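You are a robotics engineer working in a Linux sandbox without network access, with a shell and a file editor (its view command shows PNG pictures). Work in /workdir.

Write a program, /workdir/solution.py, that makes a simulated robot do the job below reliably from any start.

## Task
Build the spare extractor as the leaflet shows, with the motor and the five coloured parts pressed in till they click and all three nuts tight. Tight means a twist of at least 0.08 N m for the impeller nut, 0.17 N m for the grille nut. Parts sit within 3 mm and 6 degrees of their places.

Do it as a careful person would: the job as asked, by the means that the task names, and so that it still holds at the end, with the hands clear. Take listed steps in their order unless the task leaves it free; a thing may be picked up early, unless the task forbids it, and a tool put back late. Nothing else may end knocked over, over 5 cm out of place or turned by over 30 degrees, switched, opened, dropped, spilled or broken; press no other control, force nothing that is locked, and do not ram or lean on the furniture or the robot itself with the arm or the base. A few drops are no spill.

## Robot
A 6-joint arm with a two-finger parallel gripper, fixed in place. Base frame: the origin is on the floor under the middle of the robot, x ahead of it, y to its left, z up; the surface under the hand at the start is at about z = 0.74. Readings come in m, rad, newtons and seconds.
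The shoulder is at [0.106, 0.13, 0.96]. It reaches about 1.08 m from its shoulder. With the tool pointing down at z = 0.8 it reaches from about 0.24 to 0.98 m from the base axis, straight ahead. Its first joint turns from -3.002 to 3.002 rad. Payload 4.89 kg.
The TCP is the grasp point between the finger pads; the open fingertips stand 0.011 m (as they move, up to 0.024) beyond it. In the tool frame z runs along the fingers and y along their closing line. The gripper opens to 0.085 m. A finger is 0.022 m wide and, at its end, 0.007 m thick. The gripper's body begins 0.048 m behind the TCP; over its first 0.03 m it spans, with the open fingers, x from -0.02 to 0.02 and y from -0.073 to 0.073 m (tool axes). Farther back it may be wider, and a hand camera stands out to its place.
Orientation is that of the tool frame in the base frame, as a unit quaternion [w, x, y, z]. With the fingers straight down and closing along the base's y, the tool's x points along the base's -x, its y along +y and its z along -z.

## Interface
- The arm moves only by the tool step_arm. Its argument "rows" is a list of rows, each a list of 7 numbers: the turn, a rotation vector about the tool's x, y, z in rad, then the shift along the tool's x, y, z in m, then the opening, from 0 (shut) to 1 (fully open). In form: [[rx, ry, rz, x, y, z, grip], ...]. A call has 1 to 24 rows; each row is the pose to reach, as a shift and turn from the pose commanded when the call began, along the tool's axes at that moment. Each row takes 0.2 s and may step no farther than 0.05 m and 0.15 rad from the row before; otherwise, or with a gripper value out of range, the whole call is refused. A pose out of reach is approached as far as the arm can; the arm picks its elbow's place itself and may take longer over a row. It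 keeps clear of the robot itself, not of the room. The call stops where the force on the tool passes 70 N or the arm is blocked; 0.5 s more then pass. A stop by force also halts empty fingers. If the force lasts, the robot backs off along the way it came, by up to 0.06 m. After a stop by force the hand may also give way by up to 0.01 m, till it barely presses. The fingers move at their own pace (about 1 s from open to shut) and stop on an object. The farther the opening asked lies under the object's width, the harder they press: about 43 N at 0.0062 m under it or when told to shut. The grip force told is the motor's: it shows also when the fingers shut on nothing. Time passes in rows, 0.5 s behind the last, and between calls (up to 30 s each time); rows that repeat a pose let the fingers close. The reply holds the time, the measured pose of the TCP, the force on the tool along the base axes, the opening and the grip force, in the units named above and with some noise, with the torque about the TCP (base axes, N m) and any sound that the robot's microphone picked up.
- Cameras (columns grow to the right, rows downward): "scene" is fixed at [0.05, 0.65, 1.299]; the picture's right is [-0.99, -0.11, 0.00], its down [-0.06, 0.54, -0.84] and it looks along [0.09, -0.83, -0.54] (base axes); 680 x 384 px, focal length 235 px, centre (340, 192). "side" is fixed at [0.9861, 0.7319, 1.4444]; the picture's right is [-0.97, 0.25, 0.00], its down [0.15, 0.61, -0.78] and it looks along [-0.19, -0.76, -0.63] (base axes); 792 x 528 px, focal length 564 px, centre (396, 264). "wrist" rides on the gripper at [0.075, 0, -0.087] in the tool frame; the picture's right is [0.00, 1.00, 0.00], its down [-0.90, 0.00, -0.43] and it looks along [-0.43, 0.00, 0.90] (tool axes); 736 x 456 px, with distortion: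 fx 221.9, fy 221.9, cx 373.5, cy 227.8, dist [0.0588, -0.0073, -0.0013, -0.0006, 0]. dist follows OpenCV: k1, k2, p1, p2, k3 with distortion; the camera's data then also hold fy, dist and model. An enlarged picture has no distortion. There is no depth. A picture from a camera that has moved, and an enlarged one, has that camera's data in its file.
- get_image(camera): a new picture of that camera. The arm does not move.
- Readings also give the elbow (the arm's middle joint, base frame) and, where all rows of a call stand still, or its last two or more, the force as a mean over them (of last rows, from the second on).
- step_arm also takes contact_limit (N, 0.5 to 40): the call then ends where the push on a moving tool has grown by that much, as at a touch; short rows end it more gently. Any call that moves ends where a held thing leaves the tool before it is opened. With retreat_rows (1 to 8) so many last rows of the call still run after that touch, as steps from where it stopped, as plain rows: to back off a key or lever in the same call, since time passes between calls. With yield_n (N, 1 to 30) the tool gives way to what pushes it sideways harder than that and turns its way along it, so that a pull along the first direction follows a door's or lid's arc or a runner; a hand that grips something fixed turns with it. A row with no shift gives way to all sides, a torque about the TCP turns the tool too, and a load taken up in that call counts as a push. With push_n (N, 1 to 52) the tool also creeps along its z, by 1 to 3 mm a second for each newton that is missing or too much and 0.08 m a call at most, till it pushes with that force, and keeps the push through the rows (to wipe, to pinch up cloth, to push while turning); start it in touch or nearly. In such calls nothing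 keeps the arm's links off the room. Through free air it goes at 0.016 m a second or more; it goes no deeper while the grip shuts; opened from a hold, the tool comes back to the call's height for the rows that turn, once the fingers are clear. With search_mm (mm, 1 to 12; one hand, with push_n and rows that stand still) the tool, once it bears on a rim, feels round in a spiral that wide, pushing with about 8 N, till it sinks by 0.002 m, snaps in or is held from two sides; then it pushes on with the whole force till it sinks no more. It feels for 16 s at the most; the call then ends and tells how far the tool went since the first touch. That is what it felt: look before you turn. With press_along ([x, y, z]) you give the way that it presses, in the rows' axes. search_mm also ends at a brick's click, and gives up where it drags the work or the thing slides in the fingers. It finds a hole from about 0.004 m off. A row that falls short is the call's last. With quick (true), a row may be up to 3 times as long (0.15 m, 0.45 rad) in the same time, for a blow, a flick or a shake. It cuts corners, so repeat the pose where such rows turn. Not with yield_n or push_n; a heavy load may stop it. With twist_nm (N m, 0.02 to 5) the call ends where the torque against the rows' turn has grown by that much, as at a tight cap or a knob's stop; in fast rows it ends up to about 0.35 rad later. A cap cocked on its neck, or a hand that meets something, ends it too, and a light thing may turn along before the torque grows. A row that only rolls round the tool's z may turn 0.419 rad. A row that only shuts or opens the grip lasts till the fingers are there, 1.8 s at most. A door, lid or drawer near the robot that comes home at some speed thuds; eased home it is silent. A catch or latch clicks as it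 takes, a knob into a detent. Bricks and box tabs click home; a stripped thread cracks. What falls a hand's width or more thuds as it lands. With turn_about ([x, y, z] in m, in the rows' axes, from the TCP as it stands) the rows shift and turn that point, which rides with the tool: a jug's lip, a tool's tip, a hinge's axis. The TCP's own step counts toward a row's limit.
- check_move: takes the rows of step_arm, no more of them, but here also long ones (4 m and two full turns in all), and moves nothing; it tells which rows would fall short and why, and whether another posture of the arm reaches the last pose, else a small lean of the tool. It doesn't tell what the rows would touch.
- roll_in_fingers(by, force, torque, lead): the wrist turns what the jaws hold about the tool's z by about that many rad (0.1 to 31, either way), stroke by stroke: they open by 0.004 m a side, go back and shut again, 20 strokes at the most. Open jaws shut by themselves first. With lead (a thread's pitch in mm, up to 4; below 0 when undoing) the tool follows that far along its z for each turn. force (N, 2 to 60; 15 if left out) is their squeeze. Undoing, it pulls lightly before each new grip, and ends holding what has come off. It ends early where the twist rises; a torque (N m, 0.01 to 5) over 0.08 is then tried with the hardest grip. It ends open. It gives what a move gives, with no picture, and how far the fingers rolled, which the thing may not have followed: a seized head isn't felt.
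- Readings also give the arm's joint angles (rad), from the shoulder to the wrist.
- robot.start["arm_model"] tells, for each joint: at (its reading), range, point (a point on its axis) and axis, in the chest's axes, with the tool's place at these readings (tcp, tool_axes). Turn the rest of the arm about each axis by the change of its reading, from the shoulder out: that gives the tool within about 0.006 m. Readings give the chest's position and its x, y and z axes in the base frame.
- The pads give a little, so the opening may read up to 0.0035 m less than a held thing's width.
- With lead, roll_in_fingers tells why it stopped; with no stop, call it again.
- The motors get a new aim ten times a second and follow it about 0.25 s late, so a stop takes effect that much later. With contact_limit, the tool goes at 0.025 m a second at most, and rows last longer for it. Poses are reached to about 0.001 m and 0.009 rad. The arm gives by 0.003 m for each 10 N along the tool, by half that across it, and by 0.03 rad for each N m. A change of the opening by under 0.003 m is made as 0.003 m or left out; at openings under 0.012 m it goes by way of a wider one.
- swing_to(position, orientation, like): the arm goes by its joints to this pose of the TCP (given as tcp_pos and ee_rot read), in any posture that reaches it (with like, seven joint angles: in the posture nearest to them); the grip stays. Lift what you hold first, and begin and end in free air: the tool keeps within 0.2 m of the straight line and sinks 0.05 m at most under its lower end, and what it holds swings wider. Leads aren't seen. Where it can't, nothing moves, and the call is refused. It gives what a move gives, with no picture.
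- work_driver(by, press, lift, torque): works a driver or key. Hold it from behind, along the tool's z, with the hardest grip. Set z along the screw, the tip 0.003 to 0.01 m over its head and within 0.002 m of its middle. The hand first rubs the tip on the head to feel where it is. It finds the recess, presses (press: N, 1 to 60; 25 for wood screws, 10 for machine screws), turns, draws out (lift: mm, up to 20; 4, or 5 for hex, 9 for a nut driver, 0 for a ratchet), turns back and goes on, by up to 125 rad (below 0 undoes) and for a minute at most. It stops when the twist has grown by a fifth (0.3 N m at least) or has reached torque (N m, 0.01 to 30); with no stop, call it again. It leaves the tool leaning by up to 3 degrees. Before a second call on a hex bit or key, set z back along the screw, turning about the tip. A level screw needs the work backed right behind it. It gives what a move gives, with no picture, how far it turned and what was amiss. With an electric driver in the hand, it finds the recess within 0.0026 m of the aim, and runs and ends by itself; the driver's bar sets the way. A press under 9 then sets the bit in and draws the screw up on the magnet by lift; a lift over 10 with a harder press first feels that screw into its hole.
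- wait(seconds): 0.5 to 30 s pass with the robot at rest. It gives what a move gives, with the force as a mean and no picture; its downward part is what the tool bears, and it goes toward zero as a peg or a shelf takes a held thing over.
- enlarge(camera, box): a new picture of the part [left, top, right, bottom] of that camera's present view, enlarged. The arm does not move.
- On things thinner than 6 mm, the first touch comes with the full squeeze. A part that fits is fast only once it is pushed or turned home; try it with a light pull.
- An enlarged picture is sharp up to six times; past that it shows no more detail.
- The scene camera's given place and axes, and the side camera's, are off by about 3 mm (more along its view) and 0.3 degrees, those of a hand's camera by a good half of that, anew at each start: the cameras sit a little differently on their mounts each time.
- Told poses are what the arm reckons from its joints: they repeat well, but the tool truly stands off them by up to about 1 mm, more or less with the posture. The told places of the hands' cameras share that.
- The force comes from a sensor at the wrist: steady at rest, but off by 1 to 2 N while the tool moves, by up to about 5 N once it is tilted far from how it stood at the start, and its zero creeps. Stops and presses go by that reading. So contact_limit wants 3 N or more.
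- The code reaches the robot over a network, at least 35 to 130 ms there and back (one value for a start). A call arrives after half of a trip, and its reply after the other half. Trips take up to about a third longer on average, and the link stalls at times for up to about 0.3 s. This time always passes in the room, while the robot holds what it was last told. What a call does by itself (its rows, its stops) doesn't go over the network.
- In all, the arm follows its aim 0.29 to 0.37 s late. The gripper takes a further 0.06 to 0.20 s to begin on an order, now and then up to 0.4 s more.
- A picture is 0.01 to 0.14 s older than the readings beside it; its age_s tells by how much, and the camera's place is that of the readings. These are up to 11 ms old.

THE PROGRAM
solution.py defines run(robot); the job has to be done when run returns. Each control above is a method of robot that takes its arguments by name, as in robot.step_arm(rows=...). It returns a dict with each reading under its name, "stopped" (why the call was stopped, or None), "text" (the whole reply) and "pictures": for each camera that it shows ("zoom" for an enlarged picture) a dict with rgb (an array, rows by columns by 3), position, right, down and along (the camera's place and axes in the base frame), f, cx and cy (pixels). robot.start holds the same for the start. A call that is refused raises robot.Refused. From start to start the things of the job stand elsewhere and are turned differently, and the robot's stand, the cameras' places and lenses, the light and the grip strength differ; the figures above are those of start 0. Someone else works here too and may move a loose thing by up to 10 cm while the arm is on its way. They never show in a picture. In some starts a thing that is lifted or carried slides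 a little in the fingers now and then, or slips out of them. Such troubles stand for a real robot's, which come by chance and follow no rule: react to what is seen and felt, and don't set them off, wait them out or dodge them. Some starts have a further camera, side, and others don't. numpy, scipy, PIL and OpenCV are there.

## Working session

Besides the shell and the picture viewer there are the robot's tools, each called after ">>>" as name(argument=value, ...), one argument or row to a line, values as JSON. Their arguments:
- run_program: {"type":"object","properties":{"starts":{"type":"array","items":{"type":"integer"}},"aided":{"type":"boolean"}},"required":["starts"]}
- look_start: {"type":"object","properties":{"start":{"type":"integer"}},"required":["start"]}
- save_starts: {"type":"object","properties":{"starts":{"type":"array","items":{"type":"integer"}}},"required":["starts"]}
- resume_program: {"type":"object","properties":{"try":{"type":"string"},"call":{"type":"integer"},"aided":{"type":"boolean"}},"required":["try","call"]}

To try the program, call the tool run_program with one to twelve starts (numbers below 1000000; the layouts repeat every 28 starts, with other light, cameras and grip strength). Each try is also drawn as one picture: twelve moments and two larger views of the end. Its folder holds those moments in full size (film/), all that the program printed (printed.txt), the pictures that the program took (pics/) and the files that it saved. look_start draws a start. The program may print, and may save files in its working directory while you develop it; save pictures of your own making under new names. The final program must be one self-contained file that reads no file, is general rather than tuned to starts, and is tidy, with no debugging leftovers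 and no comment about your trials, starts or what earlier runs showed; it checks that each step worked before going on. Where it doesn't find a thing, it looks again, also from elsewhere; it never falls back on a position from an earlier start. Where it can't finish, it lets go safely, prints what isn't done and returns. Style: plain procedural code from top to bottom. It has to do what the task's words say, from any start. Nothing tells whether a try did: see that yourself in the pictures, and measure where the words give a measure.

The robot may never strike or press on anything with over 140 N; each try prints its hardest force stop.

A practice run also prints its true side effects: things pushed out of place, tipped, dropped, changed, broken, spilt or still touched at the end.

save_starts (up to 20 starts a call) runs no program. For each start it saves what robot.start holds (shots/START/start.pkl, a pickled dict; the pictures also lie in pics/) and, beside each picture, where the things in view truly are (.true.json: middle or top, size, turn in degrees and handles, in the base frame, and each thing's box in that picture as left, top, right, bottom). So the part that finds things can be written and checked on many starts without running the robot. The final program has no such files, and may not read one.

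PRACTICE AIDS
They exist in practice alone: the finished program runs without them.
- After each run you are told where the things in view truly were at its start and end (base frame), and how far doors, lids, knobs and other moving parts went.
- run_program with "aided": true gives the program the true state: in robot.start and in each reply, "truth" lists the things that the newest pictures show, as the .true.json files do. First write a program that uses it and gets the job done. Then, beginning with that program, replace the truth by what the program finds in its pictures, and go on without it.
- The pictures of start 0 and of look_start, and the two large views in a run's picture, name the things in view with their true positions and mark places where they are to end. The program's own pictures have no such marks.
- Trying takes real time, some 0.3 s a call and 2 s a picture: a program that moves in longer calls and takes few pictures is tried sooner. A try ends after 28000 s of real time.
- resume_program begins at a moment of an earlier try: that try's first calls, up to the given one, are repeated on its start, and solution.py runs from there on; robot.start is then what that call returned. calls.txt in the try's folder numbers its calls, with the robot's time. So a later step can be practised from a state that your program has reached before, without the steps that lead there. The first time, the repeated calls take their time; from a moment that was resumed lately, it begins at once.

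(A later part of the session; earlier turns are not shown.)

View /workdir/dev/a.png

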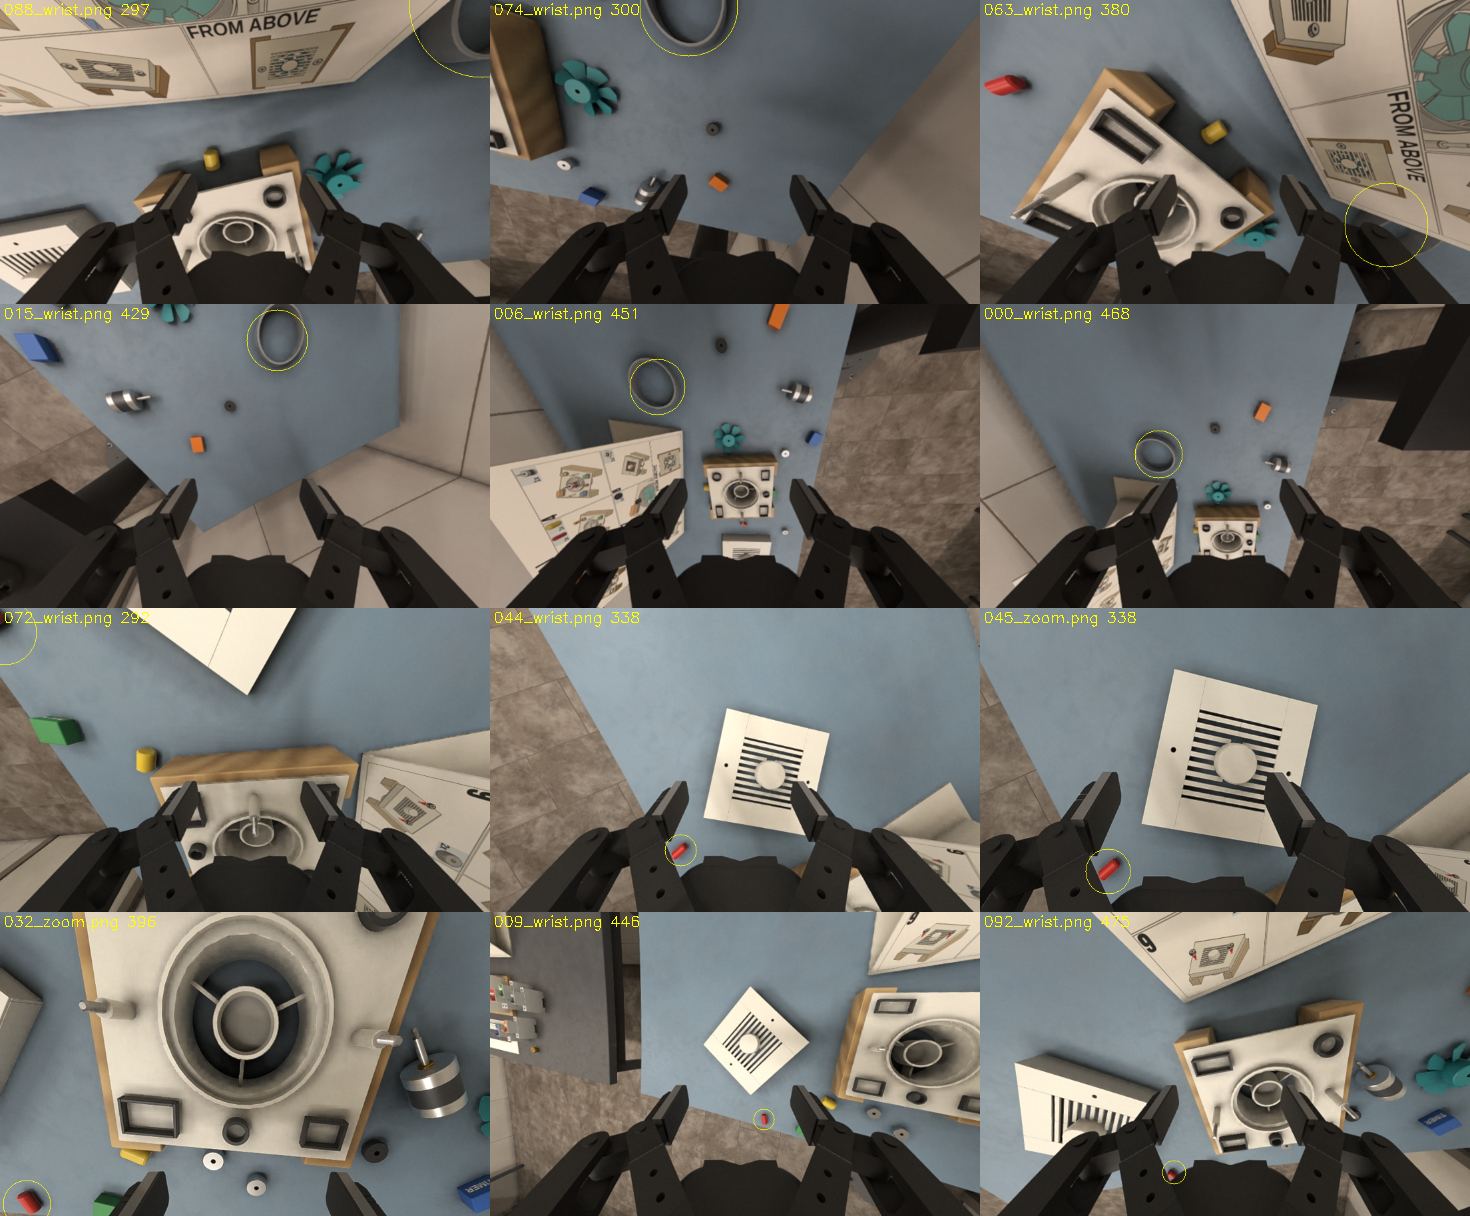

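```bash
cd /workdir; ls; ls src; wc -l src/*.py | grep -v y_resume; cat src/g_see.py
```

```text
__pycache__
b.sh
build.sh
dev
final.sh
final_v1.py
pics
runs
shots
solution.py
src
src_v1
src_v2
src_v3
src_v4
src_v5
start0
a_base.py
b_pictures.py
c_space.py
d_housing.py
debug.py
e_bench.py
f_parts.py
g_see.py
h_plan.py
i_do.py
j_run.py
x_collect.py
x_probe.py
y_resume.py
z_exp.py
z_exp2.py
z_survey.py
   191 src/a_base.py
   165 src/b_pictures.py
   257 src/c_space.py
   144 src/d_housing.py
    61 src/debug.py
   106 src/e_bench.py
   140 src/f_parts.py
   270 src/g_see.py
   237 src/h_plan.py
   310 src/i_do.py
   102 src/j_run.py
    22 src/x_collect.py
    25 src/x_probe.py
    27 src/z_exp.py
    26 src/z_exp2.py
     7 src/z_survey.py
  2105 total


# ---------------------------------------------------------------- seeing the parts

def ramp(value, zero, one):
    return np.clip((value - zero) / (one - zero), 0, 1)


def resembles(pic, rgb, look):
    """How much these colours of a picture look like a part's, from 0 to 1."""
    tint = chroma(rgb) - S.bench_chroma
    strength = np.linalg.norm(tint, axis=-1)
    if look in TINTS:
        wanted = np.array(TINTS[look])
        return ramp(strength / np.linalg.norm(wanted), 0.4, 0.6) * ramp(unit(tint) @ unit(wanted), 0.95, 0.978)
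    coarse = pic.rgb[::8, ::8]
    bench = coarse[like_bench(coarse)]
    usual = np.percentile(lightness(bench if len(bench) > 20 else coarse), 85 if look == "black" else 50)
    light = lightness(rgb) - usual
    pale = ramp(strength, 0.45, 0.35)
    plain = pale * ramp(tint @ [0.72, -0.69], 0.04, 0.09)
    return {"white": plain * ramp(light, 0.0, 0.2),
            "grey": plain * ramp(light, 0.55, 0.35),
            "black": plain * ramp(light, -0.1, -0.35),
            "metal": np.maximum(plain, pale * ramp(abs(light), 0.4, 0.7))}[look]


def silhouette(pic, pose, hull, spacing):
    """Points along the outline of a convex body, anticlockwise as seen, with the directions along it."""
    local = apply(invert(pic.pose) @ pose, hull)
    flat = local[:, :2] / np.maximum(local[:, 2:], 1)
    corners = hull[cv2.convexHull(flat.astype(np.float32), clockwise=True, returnPoints=False)[:, 0]]
    sides = np.roll(corners, -1, 0) - corners
    sight = unit(corners - apply(invert(pose), pic.pose[:3, 3]))
    ends = np.cumsum(np.linalg.norm(np.cross(sides, sight), axis=1))
    along = np.arange(spacing / 2, ends[-1], spacing)
    index = np.searchsorted(ends, along)
    rest = (ends[index] - along) / np.diff(ends, prepend=0)[index]
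    return corners[index] + (1 - rest[:, None]) * sides[index], unit(sides[index])


def part_outline(part, pic, pose):
    """The edges of a part that face the camera."""
    eye = apply(invert(pose), pic.pose[:3, 3])
    spacing = max(part.radius / 22, 0.8 * np.linalg.norm(eye) / pic.focal[0])
    curves = [silhouette(pic, pose, hull, spacing) for hull in part.fallen.get(round(pose[2, 2]), part.hulls)]
    for radius, z, x in part.rims:
        points, tangents = loop(circle(radius, z, int(np.clip(6 * radius / spacing, 16, 60)), x))
        facing = (eye[2] - z) * (z - part.middle[2]) > 0
        curves.append((points, tangents) if facing else (points[:0], tangents[:0]))
    for radius, z in part.bands:
        points, tangents = loop(circle(radius, z, 60))
        facing = np.sum(unit(points * [1, 1, 0]) * unit(eye - points), 1) > 0.3
        curves.append((points[facing], tangents[facing]))
    points, tangents = (np.vstack(v) for v in zip(*curves))
    if len(part.solids) > 1 and len(points):
        clear = unscreened(eye, points, pack([(np.eye(4), part.solids)]), -1.0)
        points, tangents = points[clear], tangents[clear]
    return points, tangents


def likeness(part, pic, points, screens):
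    """How much these points have a part's colour in a picture, and what share of them is in sight."""
    pixels = project(pic, points)
    seen = in_picture(pic, pixels, 2) & in_sight(pic, points, screens)
    if not seen.any():
        return 0.0, 0.0
    return resembles(pic, sample(pic.rgb, pixels[None, seen])[0], part.look).mean(), seen.mean()


def surroundings(part, pic, pose):
    """Points of the bench that show just outside a part."""
    eye = pic.pose[:3, 3]
    points, tangents = silhouette(pic, pose, part.skin, part.radius / 6)
    sight = unit(apply(pose, points) - eye)
    outward = unit(np.cross(sight, tangents @ pose[:3, :3].T))
    sight = apply(pose, points) + outward * (2 + 1.5 * grain_of(pic, pose[:3, 3])) - eye
    return eye + sight * (S.bench - eye[2]) / np.minimum(sight[:, 2:], -1)


def grain_of(pic, point):
    """The size of a pixel at this point."""
    return np.linalg.norm(point - pic.pose[:3, 3]) / pic.focal[0]


def fit_part(part, pic, pose, reaches, screens, spread=(10, 10, 0, 0, 0, 0.4), axes=None):
    tint = TINTS.get(part.look) if part.hulls else None
    fit = fit_outline([pic], lambda p, at: part_outline(part, p, at), tint, pose, spread, reaches, screens, axes)
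    fit.likeness, fit.seen = likeness(part, pic, core_at(part, fit.pose), screens)
    fit.outside = likeness(part, pic, surroundings(part, pic, fit.pose), screens)[0]
    fit.quality = fit.support * fit.likeness * (1 - 0.7 * fit.outside)
    return fit


def best_fit(part, pic, place, screens):
    """The way of resting that fits a picture best, for a part whose middle shows in front of this place.

    A nut stands on its foot unless the hand has lost it; where the rim of its boss shows on top, that decides.
    """
    eye, scale = pic.pose[:3, 3], float(np.clip(part.radius / 6, 3, 10)) if part.hulls else 3.5
    yaws = np.arange(0, 360 if part.bands or part.fallen else 180, 22.5 if part.round else 15) * DEG
    best, untouched_nut = [], part.torque and part.in_hand is None
    for axis in [0 * Z] + ([] if untouched_nut else part.rests):
        rest, fits = turn(axis * math.pi / 2), []
        if part.round and abs(rest[2, 2]) > 0.5:
            starts = [shift(offset) @ rest for offset in (0 * Z, *circle(part.radius / 4, 0, 6))]
        else:
            starts = [turn(Z * yaw) @ rest for yaw in yaws]
        for start in starts:
            pose = resting(part, start, place)
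            patch = patch_at(part, pose)
            pose = shift(eye + (place - eye) * (patch[2] - eye[2]) / (place[2] - eye[2]) - patch + start[:3, 3]) @ pose
            fits.append(fit_part(part, pic, pose, (2 * scale, scale), screens))
        best += sorted(fits, key=lambda fit: -fit.quality)[:4]
    fits = [fit_part(part, pic, fit.pose, (scale, 2, 1), screens) for fit in best]
    if part.torque and not untouched_nut:
        fits += [fit_part(part, pic, end_for_end(part, fit.pose), (1.5, 1), screens) for fit in fits]
    return max(fits, key=lambda fit: fit.quality * min(1, fit.seen + 0.5) * (1.3 if fit.pose[2, 2] < -0.5 else 1))


def candidates(part, pic, view):
    """Places in a flat view where a patch of the part's colour and size lies, best first."""
    outer = part.radius + 4
    line = np.arange(-(outer + 10) // view.step, (outer + 10) // view.step + 1) * view.step
    radius = np.hypot(*np.meshgrid(line - line.mean(), line - line.mean()))
    _, _, _, half_x, half_y, _, body, bore = max(part.solids, key=lambda row: row[3] + row[6])
    inner = (radius < (body or min(half_x, half_y)) + 1) & (radius >= bore - 3)
    around = (radius > outer) & (radius < outer + 10) | (radius < bore - 18)
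    seen = view.seen.astype(np.float32)
    match = resembles(pic, view.rgb, part.look).astype(np.float32) * seen
    means = []
    for kernel in (inner, around):
        kernel = (kernel / kernel.sum()).astype(np.float32)
        share = cv2.filter2D(seen, -1, kernel)
        means.append(cv2.filter2D(match, -1, kernel) / np.maximum(share, 0.6))
    score = means[0] - 0.7 * means[1]
    places = []
    while len(places) < 3 and score.max() > 0.25:
        places.append(view.points[np.unravel_index(score.argmax(), score.shape)])
        score[np.linalg.norm(view.points - places[-1], axis=-1) < 1.5 * outer] = 0
    return places


def found_solids(*ignored):
    return obstacles(*ignored, *(part for part in S.parts if not part.found))


def accept(part, fit):
    """Takes a fit as the part's pose; what is known of its ends is kept if it has hardly moved."""
    pose = fit.pose
    if part.ends and part.pose is not None:
        pose = max((pose, end_for_end(part, pose)), key=lambda option: option[:3, 2] @ part.pose[:3, 2])
        if pose[:3, 2] @ part.pose[:3, 2] < 0.9 or np.linalg.norm(apply(pose, part.middle) - middle_of(part)) > 8:
            part.evidence = 0.0
    part.pose, part.found = pose, True


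def lettering(part, pic, pose, screens):
    """1 if a box shows its white lettering on top, -1 if that end is plain, 0 if it can't be seen well."""
    half_x, half_y = part.solids[0][3:5]
    points = apply(pose, grid(np.arange(3 - half_x, half_x - 2.9, 0.4), np.arange(3 - half_y, half_y - 2.9, 0.4), [27]))
    pixels = project(pic, points)
    seen = in_picture(pic, pixels) & in_sight(pic, points, screens)
    if seen.mean() < 0.5 or unit(pic.pose[:3, 3] - points[0]) @ pose[:3, 2] < 0.4:
        return 0
    white = S.bench_chroma + [0.12, -0.12]
    tint = (chroma(sample(pic.rgb, pixels[None, seen])[0]) - white) @ unit(np.array(TINTS[part.look]))
    palest = np.percentile(tint, 3) / np.median(tint)
    TRACE("letter", part.name, round(palest, 2), round(seen.mean(), 2))
    return 1 if palest < 0.55 else -1 if palest > 0.7 and seen.mean() > 0.8 else 0


def weigh_ends(part, pic):
    """Adds what a close picture tells about which end is the top, and turns the pose over if need be."""
    screens, poses = found_solids(part), (part.pose, end_for_end(part, part.pose))
    if part.ends == "label":
        part.evidence += 1.5 * (lettering(part, pic, poses[0], screens) - lettering(part, pic, poses[1], screens))
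    elif part.ends == "chamfer" and abs(part.pose[2, 2]) < 0.5:
        as_is, turned = (fit_part(part, pic, pose, (1, 0.6), screens).misfit for pose in poses)
        TRACE("chamfer", part.name, round(as_is), round(turned), round(pic.pose[:3, 2] @ part.pose[:3, 2], 2))
        part.evidence += np.clip((turned - as_is) / 25, -1.5, 1.5)
    if part.evidence < 0:
        part.pose, part.evidence = poses[1], -part.evidence
    part.evidence = min(part.evidence, 1.4)


def identify(part, place):
    """Takes an enlarged picture of a place and takes what lies there for this part, if it is that."""
    pic = close_picture(place, 1.4 * part.radius + 8)
    screens = found_solids(part)
    fit = best_fit(part, pic, place, screens)
    rivals = [other for other in S.parts if part.torque and other.torque and other.look != part.look and not other.seat]
    bar = max([part.bar] + [best_fit(other, pic, place, screens).quality for other in rivals[:1]])
    TRACE("identify", part.name, part, pic, fit, bar)
    taken = any(np.linalg.norm(middle_of(other) - apply(fit.pose, part.middle)) < 10
                for other in S.parts if other.found and other is not part and other.look == part.look)
    part.found = fit.quality > bar and fit.seen > 0.4 and not taken
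    if part.found:
        accept(part, fit)
        weigh_ends(part, pic)
    return part.found


def take_stock():
    """Checks the loose parts that the hand camera shows now, and looks for those that are missing."""
    pic = wide_picture()
    loose = [part for part in S.parts if part.seat is None and part is not S.held]
    for part in loose:
        if part.found and grain_of(pic, middle_of(part)) < 1.6:
            fit = fit_part(part, pic, part.pose, (4, 2), found_solids(part))
            moved = np.linalg.norm(apply(fit.pose, part.middle) - middle_of(part))
            if fit.seen > 0.7 and (fit.quality < 0.65 * part.bar or moved > 4):
                part.found = fit.likeness > 0.5 and identify(part, patch_at(part, fit.pose))
    missing = [part for part in loose if not part.found]
    if not missing:
        return
    eye = pic.pose[:3, 3]
    view = flat_view(pic, eye, 12, 2 * round(eye[2] - S.bench), 2)
    view.seen &= inside(S.top, view.points) > 5
    for pose, solids in S.fixtures + [(part.pose, part.solids) for part in S.parts if part.found]:
        cover(view, pose, solids, 2)
    for part in sorted(missing, key=lambda part: (part.look not in TINTS, -part.radius)):
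        places = [place for place in candidates(part, pic, view) if grain_of(pic, place) < 2.2]
        fits = [best_fit(part, pic, place, found_solids()) for place in places]
        for fit in sorted(fits, key=lambda fit: -fit.quality * fit.seen)[:2]:
            if fit.quality > 0.7 * part.bar and fit.seen > 0.4 and identify(part, patch_at(part, fit.pose)):
                cover(view, part.pose, part.solids, 2)
                break


def search(wanted):
    """Looks over the bench, from above and then from the side, till these parts are found."""
    views = [(middle_of(part), 260, -Z) for part in wanted if part.pose is not None]
    views += [(on_bench(x, y), 290, -Z) for x, y in ((-330, -60), (-40, -150), (300, -60))]
    for x, y in ((0, 130), (130, 0), (0, -120), (-130, 0)):
        views.append((on_bench(x, y), 190, unit(S.housing[:3, :3] @ [-x, -y, -700])))
    views += [(on_bench(x, y), 290, -Z) for x, y in ((400, 130), (520, -100), (-520, -100), (-380, 150))]
    for x, y in ((0, -70), (40, 85), (-40, 85), (0, -20)):
        views.append((on_bench(x, y), 230, unit(S.housing[:3, :3] @ [-x, -2 * y, -1.5 * abs(y)])))
    for target, distance, direction in views:
        if all(part.found for part in wanted):
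            break
        if go_and_view(target, distance, directions=[direction]):
            take_stock()
    return all(part.found for part in wanted)


def inspect(part):
    """Measures from nearby where a part lies, and which of its ends is the top."""
    for _ in range(4):
        if not part.found and not search([part]):
            raise Trouble(f"the {part.name} was not found")
        place = patch_at(part, part.pose)
        go_and_view(place, 135 + part.radius)
        take_stock()
        near = part.found and np.linalg.norm(patch_at(part, part.pose) - place) < 30
        if near and identify(part, patch_at(part, part.pose)):
            break
    else:
        raise Trouble(f"the {part.name} could not be measured")
    axis = part.pose[:3, 2]
    if abs(axis[2]) > 0.7:
        views = [[-Z]] if part.ends == "label" else []
    elif part.ends == "label":
        views = [[unit(axis - Z), unit(-axis - Z)], [unit(axis - 0.8 * Z)], [unit(-axis - 0.8 * Z)]]
    else:
        views = [[unit(side * np.cross(axis, Z) - 1.5 * Z)] for side in (1, -1)]
    for directions in views:
        if part.ends and part.evidence < 1 and go_and_view(middle_of(part), 150, directions=directions, slack=22):
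            identify(part, middle_of(part))
```

```bash
cd /workdir; cat src/j_run.py; cat src/z_survey.py; cat build.sh b.sh final.sh
```

```text
# ---------------------------------------------------------------- the job

def begin(robot):
    S.robot, S.hands, S.lens, S.clicked, S.held, S.room, S.fixtures = robot, {}, np.eye(4), False, None, None, []
    S.base = (np.array(robot.start["chest position"]) + robot.start["arm_model"]["point"][0]) * 1000
    S.bench, S.opening, S.parts, S.retreat, S.shunned, S.unloaded = 740.0, OPEN, parts_in_order(), [], [], np.zeros(3)
    note(robot.start)
    S.camera = picture_from(robot.start["pictures"]["wrist"])
    S.mount, S.hub = invert(S.tool) @ S.camera.told, S.tool[:3, 3]


def look_round():
    """Finds the housing, the room about it and the parts."""
    for _ in range(3):
        try:
            survey_room()
            search(S.parts)
            return
        except (Trouble, S.robot.Refused) as trouble:
            print(trouble)
    raise Trouble("the bench could not be surveyed")


def recover():
    """Gets the hand empty and into free air after a step has failed."""
    part = S.held
    if part is not None and S.width < S.grip - 1.5:
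        part.pose, part.found, part.evidence, S.held = resting(part, np.eye(4), S.tool[:3, 3]), False, 0.0, None
    if S.retreat:
        ease_off()
        if S.held is None:
            set_opening(S.release)
        back_off()
    if S.held is not None:
        S.patience, spots = 400, free_spots(part, S.tool[:3, 3])
        stop = next(bench_stations(part, S.tool, part.in_hand, S.grip, spots, round(held_pose(part)[2, 2])), None)
        if stop is None:
            raise Trouble(f"there is no room to set the {part.name} down")
        set_down(part, stop)


def install(part):
    """Brings a part from where it lies into its seat.

    Where a step fails it begins anew, and by another grasp if it has failed in the same way before.
    """
    setbacks, planned, S.shunned = [], [], []
    for _ in range(24):
        try:
            recover()
            SAVE(part.name + str(_))
            if part.seat is None:
                inspect(part)
                move = choose_move(part)
                if move is None:
                    drag(part)
                    continue
                mover, start, goal = move
                planned = [start.tool, goal.tool]
                TRACE("move", mover.name, mover.evidence, start.tool[2, 2], start.width, start.opening, goal.seat, start.empty, goal.loaded)
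                pick(mover, start)
                (build_in if goal.seat else set_down)(mover, goal)
            if part.seat is not None:
                make_sure(part)
                part.done = True
                return
        except (Trouble, S.robot.Refused) as trouble:
            print(trouble)
            TRACE("TROUBLE", trouble)
            if str(trouble) in setbacks:
                S.shunned, planned = S.shunned + planned, []
            setbacks.append(str(trouble))
            if len(setbacks) > 9 or sum("not found" in text for text in setbacks) > 1:
                break
    raise Trouble(f"the {part.name} could not be built in")


def stand_clear():
    """Sets down what the hand still holds and lifts it clear."""
    for _ in range(3):
        try:
            recover()
            rise_over_bench(300)
            return
        except (Trouble, S.robot.Refused) as trouble:
            print(trouble)
            S.retreat, S.release = [shift(Z * 40) @ S.tool], min(OPEN, max(S.opening, S.width + 4))


def run(robot):
    begin(robot)
    try:
        look_round()
        for part in S.parts:
            install(part)
    except Exception as trouble:
        print(trouble)
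    stand_clear()
    missing = [part.name for part in S.parts if not part.done]
    print("Not done: " + ", ".join(missing) if missing else "The extractor is built.")


def run(robot):
    begin(robot)
    look_round()
    t = apply(invert(S.housing), np.c_[S.top, np.zeros(4)])
    print(t.min(0)[:2].round(), t.max(0)[:2].round(), len(S.fixtures), 'missing', [p.name for p in S.parts if not p.found])
#!/bin/bash
# usage: build.sh [final] files...
cd /workdir/src; cat "$@" > /workdir/solution.py; python -m py_compile /workdir/solution.py && wc -l /workdir/solution.py
#!/bin/bash
cd /workdir; ./build.sh a_base.py b_pictures.py c_space.py d_housing.py e_bench.py f_parts.py g_see.py h_plan.py i_do.py j_run.py debug.py
#!/bin/bash
cd /workdir/src; cat a_base.py b_pictures.py c_space.py d_housing.py e_bench.py f_parts.py g_see.py h_plan.py i_do.py j_run.py | grep -vE '^\s*(TRACE|SAVE)\(' > ${1:-/workdir/solution.py}
python -m py_compile ${1:-/workdir/solution.py} && wc -l ${1:-/workdir/solution.py}
```

```bash
cd /workdir; cat src/a_base.py src/b_pictures.py
```

```text
"""Builds the extractor fan that the leaflet shows.

The hand camera finds the housing and the loose parts by fitting their outlines to its pictures.
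Each part is stood up if it lies, carried to its seat, lowered by touch and pressed or screwed home.
Lengths are in millimetres; a pose is a 4 x 4 matrix in the base frame.
"""
import itertools
import math
import re
from types import SimpleNamespace

import cv2
import numpy as np
from scipy.spatial.transform import Rotation

X, Y, Z = np.eye(3)
DEG = math.pi / 180

# Arm: upper arm, forearm, sideways offset of the wrist, wrist link and tool length.
UPPER, FORE, SIDE, WRIST, TOOL = 425.0, 392.0, 134.0, 100.0, 242.2
JOINT_LOW = np.array([-2.9, -0.35, 0.1, -0.4, 0.45, -3.0])
JOINT_HIGH = np.array([2.9, 1.9, 2.7, 3.9, 2.7, 3.0])
OPEN = 85.0

# The post on the robot's stand, from the shoulder's axis, and the room that the arm has to leave round it.
POST_OFFSET, POST_RADIUS = np.array([-161.0, -176.0]), 45.0

# Housing frame: origin in the middle of the plate's top, x along the studs, y towards the leaflet.
PLATE_HEIGHT, PLATE_HALF, STUD_X, SOCKET_HEIGHT, PITCH = 59.0, 95.0, 76.0, 8.6, 0.8
SOCKETS = [(-64, 72, 20.6, 8.6, 2.35), (68, -70, 13.6, 9.6, 2.35), (-66, -70, 18.6, 11.6, 2.35),
           (0, -75, 7.4, None, 3.0), (68, 68, 10.4, None, 3.0)]

# Logarithms of red and of blue over green, less those of the bench.
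TINTS = {"red": (1.15, -0.15), "orange": (0.67, -0.8), "yellow": (0.26, -0.95), "green": (-0.44, -0.52),
         "teal": (-0.69, -0.06), "blue": (-0.28, 0.39)}

# Gap between a pad and the part before the jaws shut, and least distance of the hand from other things.
ROOMS = [(7, 5), (4, 2.5), (2.2, 1), (1.5, 0.3)]

# What is known of the robot, the room and the parts; begin() sets it up.
S = SimpleNamespace()


class Trouble(Exception):
    """A step did not go as planned."""


# ---------------------------------------------------------------- geometry

def unit(v):
    return v / (np.linalg.norm(v, axis=-1, keepdims=True) + 1e-12)


def shift(v):
    pose = np.eye(4)
    pose[:3, 3] = v
    return pose


def turn(rotation_vector):
    pose = np.eye(4)
    pose[:3, :3] = cv2.Rodrigues(np.asarray(rotation_vector, float))[0]
    return pose


def turn_about(point, rotation_vector):
    return shift(point) @ turn(rotation_vector) @ shift(-point)


def frame(x, y, z, origin):
    pose = np.eye(4)
    pose[:3] = np.column_stack([x, y, z, origin])
    return pose


def invert(pose):
    return frame(*pose[:3, :3], -pose[:3, 3] @ pose[:3, :3])


def apply(pose, points):
    return np.asarray(points, float) @ pose[:3, :3].T + pose[:3, 3]


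def heading(angle):
    return np.array([math.cos(angle), math.sin(angle), 0.0])


def rotation_of(pose):
    return Rotation.from_matrix(pose[:3, :3]).as_rotvec()


def gap_between(a, b):
    """Distance and angle between two poses."""
    cosine = (np.sum(a[:3, :3] * b[:3, :3]) - 1) / 2
    return np.linalg.norm(a[:3, 3] - b[:3, 3]), math.acos(min(1.0, max(-1.0, cosine)))


def circle(radius, z, count, x=0.0, y=0.0):
    angles = (np.arange(count) + 0.3) * 2 * math.pi / count
    return np.column_stack([x + radius * np.cos(angles), y + radius * np.sin(angles), np.full(count, z)])


def grid(xs, ys, zs):
    return np.array(list(itertools.product(xs, ys, zs)), float)


def solid(low, high, half_x, half_y=None, x=0.0, y=0.0, bore=0.0):
    """An upright box, or a cylinder if half_y is left out, with a bore if one is given."""
    if half_y is None:
        return [x, y, (low + high) / 2, 0, 0, (high - low) / 2, half_x, bore]
    return [x, y, (low + high) / 2, half_x, half_y, (high - low) / 2, 0, bore]


# ---------------------------------------------------------------- arm and hand

def arm_frames(joints):
    """Elbow, the three wrist joints and the tool pose at these joint angles."""
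    q1, q2, q3, q4, q5, q6 = joints
    out, side, pitch = heading(q1), heading(q1 + math.pi / 2), q2 + q3 - q4
    elbow = S.base + UPPER * (out * math.sin(q2) + Z * math.cos(q2))
    first = elbow + FORE * (out * math.sin(q2 + q3) + Z * math.cos(q2 + q3))
    second = first + SIDE * side
    third = second + WRIST * (out * math.cos(pitch) - Z * math.sin(pitch))
    tool = turn(Z * q1) @ turn(Y * pitch) @ turn(X * (math.pi / 2 - q5)) @ turn(-Z * q6) @ np.diag([-1., 1, -1, 1])
    tool[:3, 3] = third + TOOL * tool[:3, 2]
    return elbow, first, second, third, tool


def joints_for(tool):
    """Joint angles, elbow up, that reach this tool pose; None if there are none."""
    wrist = tool[:3, 3] - TOOL * tool[:3, 2] - S.base
    radius = math.hypot(wrist[0], wrist[1])
    if radius < 2 * SIDE:
        return None
    q1 = math.atan2(wrist[1], wrist[0]) - math.asin(SIDE / radius)
    out, side, along = heading(q1), heading(q1 + math.pi / 2), tool[:3, 2]
    pitch = math.atan2(-along @ out, -along[2])
    a = math.sqrt(radius ** 2 - SIDE ** 2) - WRIST * math.cos(pitch)
    b = wrist[2] + WRIST * math.sin(pitch)
    bend = (a * a + b * b - UPPER ** 2 - FORE ** 2) / (2 * UPPER * FORE)
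    if abs(bend) > 1:
        return None
    q3 = math.acos(bend)
    q2 = math.atan2(a, b) - math.atan2(FORE * math.sin(q3), UPPER + FORE * math.cos(q3))
    link = out * math.cos(pitch) - Z * math.sin(pitch)
    q6 = math.atan2(link @ tool[:3, 1], -link @ tool[:3, 0])
    joints = np.array([q1, q2, q3, q2 + q3 - pitch, math.acos(min(1.0, max(-1.0, along @ side))), q6])
    return joints if np.all(joints >= JOINT_LOW) and np.all(joints <= JOINT_HIGH) else None


def fingertip(width):
    """How far the fingertips stand beyond the TCP at this opening."""
    return math.sqrt(57 ** 2 - (width / 2 - 6) ** 2) - 33


def bar(start, end, radius, half_x):
    """Spheres (x, y, z, radius) that fill a link of the hand, given by its two ends in y and z."""
    start, end, reach = np.array(start, float), np.array(end, float), half_x - 0.8 * radius
    along = np.linspace(start, end, int(np.linalg.norm(end - start) / (1.4 * radius)) + 2)
    across = np.linspace(-reach, reach, int(2 * reach / (1.6 * radius)) + 2) if reach > 1 else [0.0]
    return [[x, y, z, radius] for x in across for y, z in along]


def hand_spheres(width):
    """The hand at this opening as spheres in the tool frame."""
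    width = round(width)
    if width not in S.hands:
        y, tip, swing = width / 2, fingertip(width), (38 - 45 * width / OPEN) * DEG
        knuckle, crank = (y + 25.5, tip - 51), (30.6 + 31.8 * math.cos(swing), -83.5 + 31.8 * math.sin(swing))
        finger = np.array([[x, y + dy, tip, 0] for x in (-11, 0, 11) for dy in (0, 7)]
                          + bar((y + 3.5, tip - 3.5), (y + 3.5, tip - 36), 3.5, 11)
                          + bar((y + 8.5, tip - 10), (y + 9, tip - 38), 4.5, 11)
                          + bar((y + 9, tip - 44), knuckle, 7, 14) + bar(knuckle, crank, 8, 14)
                          + bar(crank, (30.6, -83.5), 9, 14) + bar((y + 7.5, tip - 44.5), (13.2, -77.5), 6.5, 19.5))
        body = (bar((-30, -62), (30, -62), 14, 21) + bar((-26, -88), (26, -88), 20, 34)
                + [[0, 0, z, 44] for z in range(-125, -250, -30)]
                + [[-42, v, z, 17] for v in (-12, 12) for z in (-94, -114)])
        camera = [[x, v, z, 11] for v in (-7, 7)
                  for x, z in ((72, -101), (78, -111), (93, -104), (85, -89), (55, -110))]
        S.hands[width] = np.vstack([finger, finger * [1, -1, 1, 1], body, camera])
    return S.hands[width]


def robot_spheres(joints, width):
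    """Hand, wrist and forearm as spheres in the base frame, and the tool pose."""
    elbow, first, second, third, tool = arm_frames(joints)
    hand = hand_spheres(width)
    forearm = np.vstack([np.linspace(first, elbow, 9), np.linspace(1.27 * first - 0.27 * second, first, 3)])
    wrist = np.vstack([np.linspace(first, second, 4), np.linspace(1.2 * second - 0.2 * third, third, 4)])
    radii = np.r_[hand[:, 3], np.full(len(forearm), 63.0), np.full(len(wrist), 56.0)]
    return np.vstack([apply(tool, hand[:, :3]), forearm, wrist]), radii, tool


# ---------------------------------------------------------------- pictures

def picture_from(data, on_hand=True):
    told = frame(data["right"], data["down"], data["along"], np.array(data["position"]) * 1000)
    return SimpleNamespace(rgb=cv2.GaussianBlur(data["rgb"].astype(np.float32) + 4, (0, 0), 0.8),
                           told=told, pose=told @ S.lens if on_hand else told, tool=S.tool, width=S.width,
                           focal=np.array([data["f"], data.get("fy", data["f"])]),
                           middle=np.array([data["cx"], data["cy"]]) - 0.5, dist=data.get("dist"))


def distort(pic, x, y):
    if pic.dist is None:
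        return x, y
    k1, k2, p1, p2, k3 = pic.dist
    r2 = np.minimum(x * x + y * y, 5.0)
    k = 1 + r2 * (k1 + r2 * (k2 + r2 * k3))
    return x * k + 2 * p1 * x * y + p2 * (r2 + 2 * x * x), y * k + p1 * (r2 + 2 * y * y) + 2 * p2 * x * y


def project(pic, points):
    local = apply(invert(pic.pose), points)
    depth = np.maximum(local[..., 2], 1.0)
    return np.stack(distort(pic, local[..., 0] / depth, local[..., 1] / depth), -1) * pic.focal + pic.middle


def rays(pic, pixels):
    """Directions, in the camera's axes, of these pixels."""
    seen = (pixels - pic.middle) / pic.focal
    true = seen.copy()
    for _ in range(0 if pic.dist is None else 6):
        true += seen - np.stack(distort(pic, true[..., 0], true[..., 1]), -1)
    return np.concatenate([true, np.ones_like(true[..., :1])], -1)


def in_picture(pic, pixels, margin=1):
    return np.all((pixels >= margin) & (pixels <= np.array(pic.rgb.shape[1::-1]) - 1 - margin), -1)


def sample(image, pixels):
    return cv2.remap(image, pixels.astype(np.float32), None, cv2.INTER_LINEAR, borderMode=cv2.BORDER_REPLICATE)


def chroma(rgb):
    return np.log(rgb[..., ::2] / rgb[..., 1:2])


def lightness(rgb):
    return np.log(rgb.mean(-1))


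def plan_view(pic, origin, half, step):
    """The picture laid flat on the plane of origin: the plane's points, their pixels and their colours."""
    line = np.arange(-half, half + 0.1, step)
    x, y = np.meshgrid(line, line)
    points = apply(origin, np.stack([x, y, 0 * x], -1))
    pixels = project(pic, points)
    return points, pixels, sample(pic.rgb, pixels)


def wide_picture():
    return picture_from(note(S.robot.get_image(camera="wrist"))["pictures"]["wrist"])


def close_picture(target, radius):
    """An enlarged picture of the hand camera that shows this much around a point."""
    S.camera.pose = S.tool @ S.mount @ S.lens
    pixel = project(S.camera, target)
    size = np.array(S.camera.rgb.shape[1::-1], float)
    depth = apply(invert(S.camera.pose), target)[2]
    half = size / 2 * np.clip(radius / depth * S.camera.focal[0] / (size[1] / 2), 1 / 6, 0.9)
    pixel = np.clip(pixel, half, size - half)
    box = [int(v) for v in (*(pixel - half), *(pixel + half))]
    return picture_from(note(S.robot.enlarge(camera="wrist", box=box))["pictures"]["zoom"])


# ---------------------------------------------------------------- fitting outlines to pictures

def contrast(profile, tint):
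    """How much each step outwards along these colour profiles looks like the thing's edge."""
    light = np.gradient(lightness(profile), axis=1)
    colour = np.gradient(chroma(profile), axis=1)
    if tint == "dark":
        return light
    if tint is None:
        return np.hypot(light, 2.5 * (colour[..., 0] - colour[..., 1]))
    return -colour @ unit(np.array(tint))


def find_edges(pic, points, tangents, tint, reach):
    """For points of an outline: the plane of sight through the edge found nearby, and its weight."""
    pixels = project(pic, points)
    along = unit(project(pic, points + 0.1 * tangents) - pixels)
    across = along[:, ::-1] * [-1, 1]
    pixel_size = np.median(apply(invert(pic.pose), points)[:, 2]) / pic.focal[0]
    span = max(2.5, reach / pixel_size)
    stride = max(0.5, span / 40)
    steps = np.arange(-span - 2, span + 2.1, stride)
    lines = pixels[:, None] + steps[:, None] * across[:, None]
    profile = sum(sample(pic.rgb, lines + side * along[:, None]) for side in (-1.5, 0, 1.5)) / 3
    strength = contrast(profile, tint) / stride
    best = np.argmax(np.minimum(strength, 0.2 + 0.1 * strength) * np.exp(-0.5 * (steps / span) ** 2), axis=1)
    offset, strength = steps[best], strength[np.arange(len(best)), best]
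    slope = np.gradient(profile, axis=1)
    change = np.sum(slope ** 2, -1) + 1e-3
    if isinstance(tint, tuple):
        change -= 0.97 * (slope @ unit(np.exp(np.insert(S.bench_chroma + tint, 1, 0)))) ** 2
    for _ in range(3):
        window = change * np.exp(-0.5 * ((steps - offset[:, None]) / (1.0 + stride)) ** 2)
        offset = window @ steps / window.sum(1)
    found = pixels + offset[:, None] * across
    planes = unit(np.cross(rays(pic, found), rays(pic, found + along)))
    return planes, np.clip((strength - 0.015) / 0.035, 0, 1), pixel_size


def fit_outline(pics, outline, tint, pose, spread, reaches, screens, axes=None, calibrate=False):
    """Moves a pose till its outline lies on the pictures' edges.

    spread is the prior of the shifts (mm) and turns (rad) along axes; screens are solids that hide edges.
    With calibrate the hand camera's mount is corrected too. Returns the pose and how well it fits.
    """
    prior = 1 / (np.r_[spread, [2.0] * 3, [0.004] * 3] * np.r_[[1] * 6, [calibrate] * 6] + 1e-7) ** 2
    moved = np.r_[np.zeros(6), S.lens[:3, 3], rotation_of(S.lens)] * calibrate
    axes = np.eye(3) if axes is None else axes
    fit = SimpleNamespace(pose=pose, support=0.0, share=0.0, misfit=np.inf)
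    for reach in reaches:
        matches, total = [], 0
        for pic in pics:
            points, tangents = outline(pic, pose)
            if not len(points):
                continue
            placed = apply(pose, points)
            seen = in_picture(pic, project(pic, placed), 6) & in_sight(pic, placed, screens)
            total += len(points)
            if seen.sum() >= 5:
                edges = find_edges(pic, placed[seen], tangents[seen] @ pose[:3, :3].T, tint, reach)
                matches.append((pic, points[seen], *edges))
        if not matches:
            return fit
        for _ in range(4):
            rows, errors, weights, scales = [], [], [], []
            centre = apply(pose, np.vstack([match[1] for match in matches]).mean(0))
            for pic, points, planes, weight, pixel_size in matches:
                placed = apply(pose, points)
                local, normals = apply(invert(pic.pose), placed), planes @ pic.pose[:3, :3].T
                rows.append(np.hstack([normals @ axes, np.cross(placed - centre, normals) @ axes,
                                       -planes, -np.cross(local, planes)]))
                errors.append(np.sum(planes * local, 1))
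                weights.append(weight)
                scales.append(np.full(len(points), max(0.2, 0.6 * pixel_size)))
            rows, errors, weights, scales = (np.concatenate(v) for v in (rows, errors, weights, scales))
            trust = weights / (1 + (errors / np.maximum(scales, reach / 4)) ** 2) / (2 * scales) ** 2
            step = -np.linalg.solve(rows.T @ (rows * trust[:, None]) + np.diag(prior),
                                    rows.T @ (trust * errors) + prior * moved)
            moved += step
            pose = shift(axes @ step[:3]) @ turn_about(centre, axes @ step[3:6]) @ pose
            if calibrate:
                S.lens = S.lens @ shift(step[6:9]) @ turn(step[9:])
                for pic in pics:
                    pic.pose = pic.told @ S.lens
        misses = np.where(weights > 0.3, np.minimum(abs(errors), 1), 1)
        fit = SimpleNamespace(pose=pose, share=len(errors) / total, misfit=np.sum(np.log1p((misses / 0.12) ** 2)),
                              support=np.mean(weights * np.exp(-0.5 * (errors / (1.5 * scales)) ** 2)))
    return fit
```

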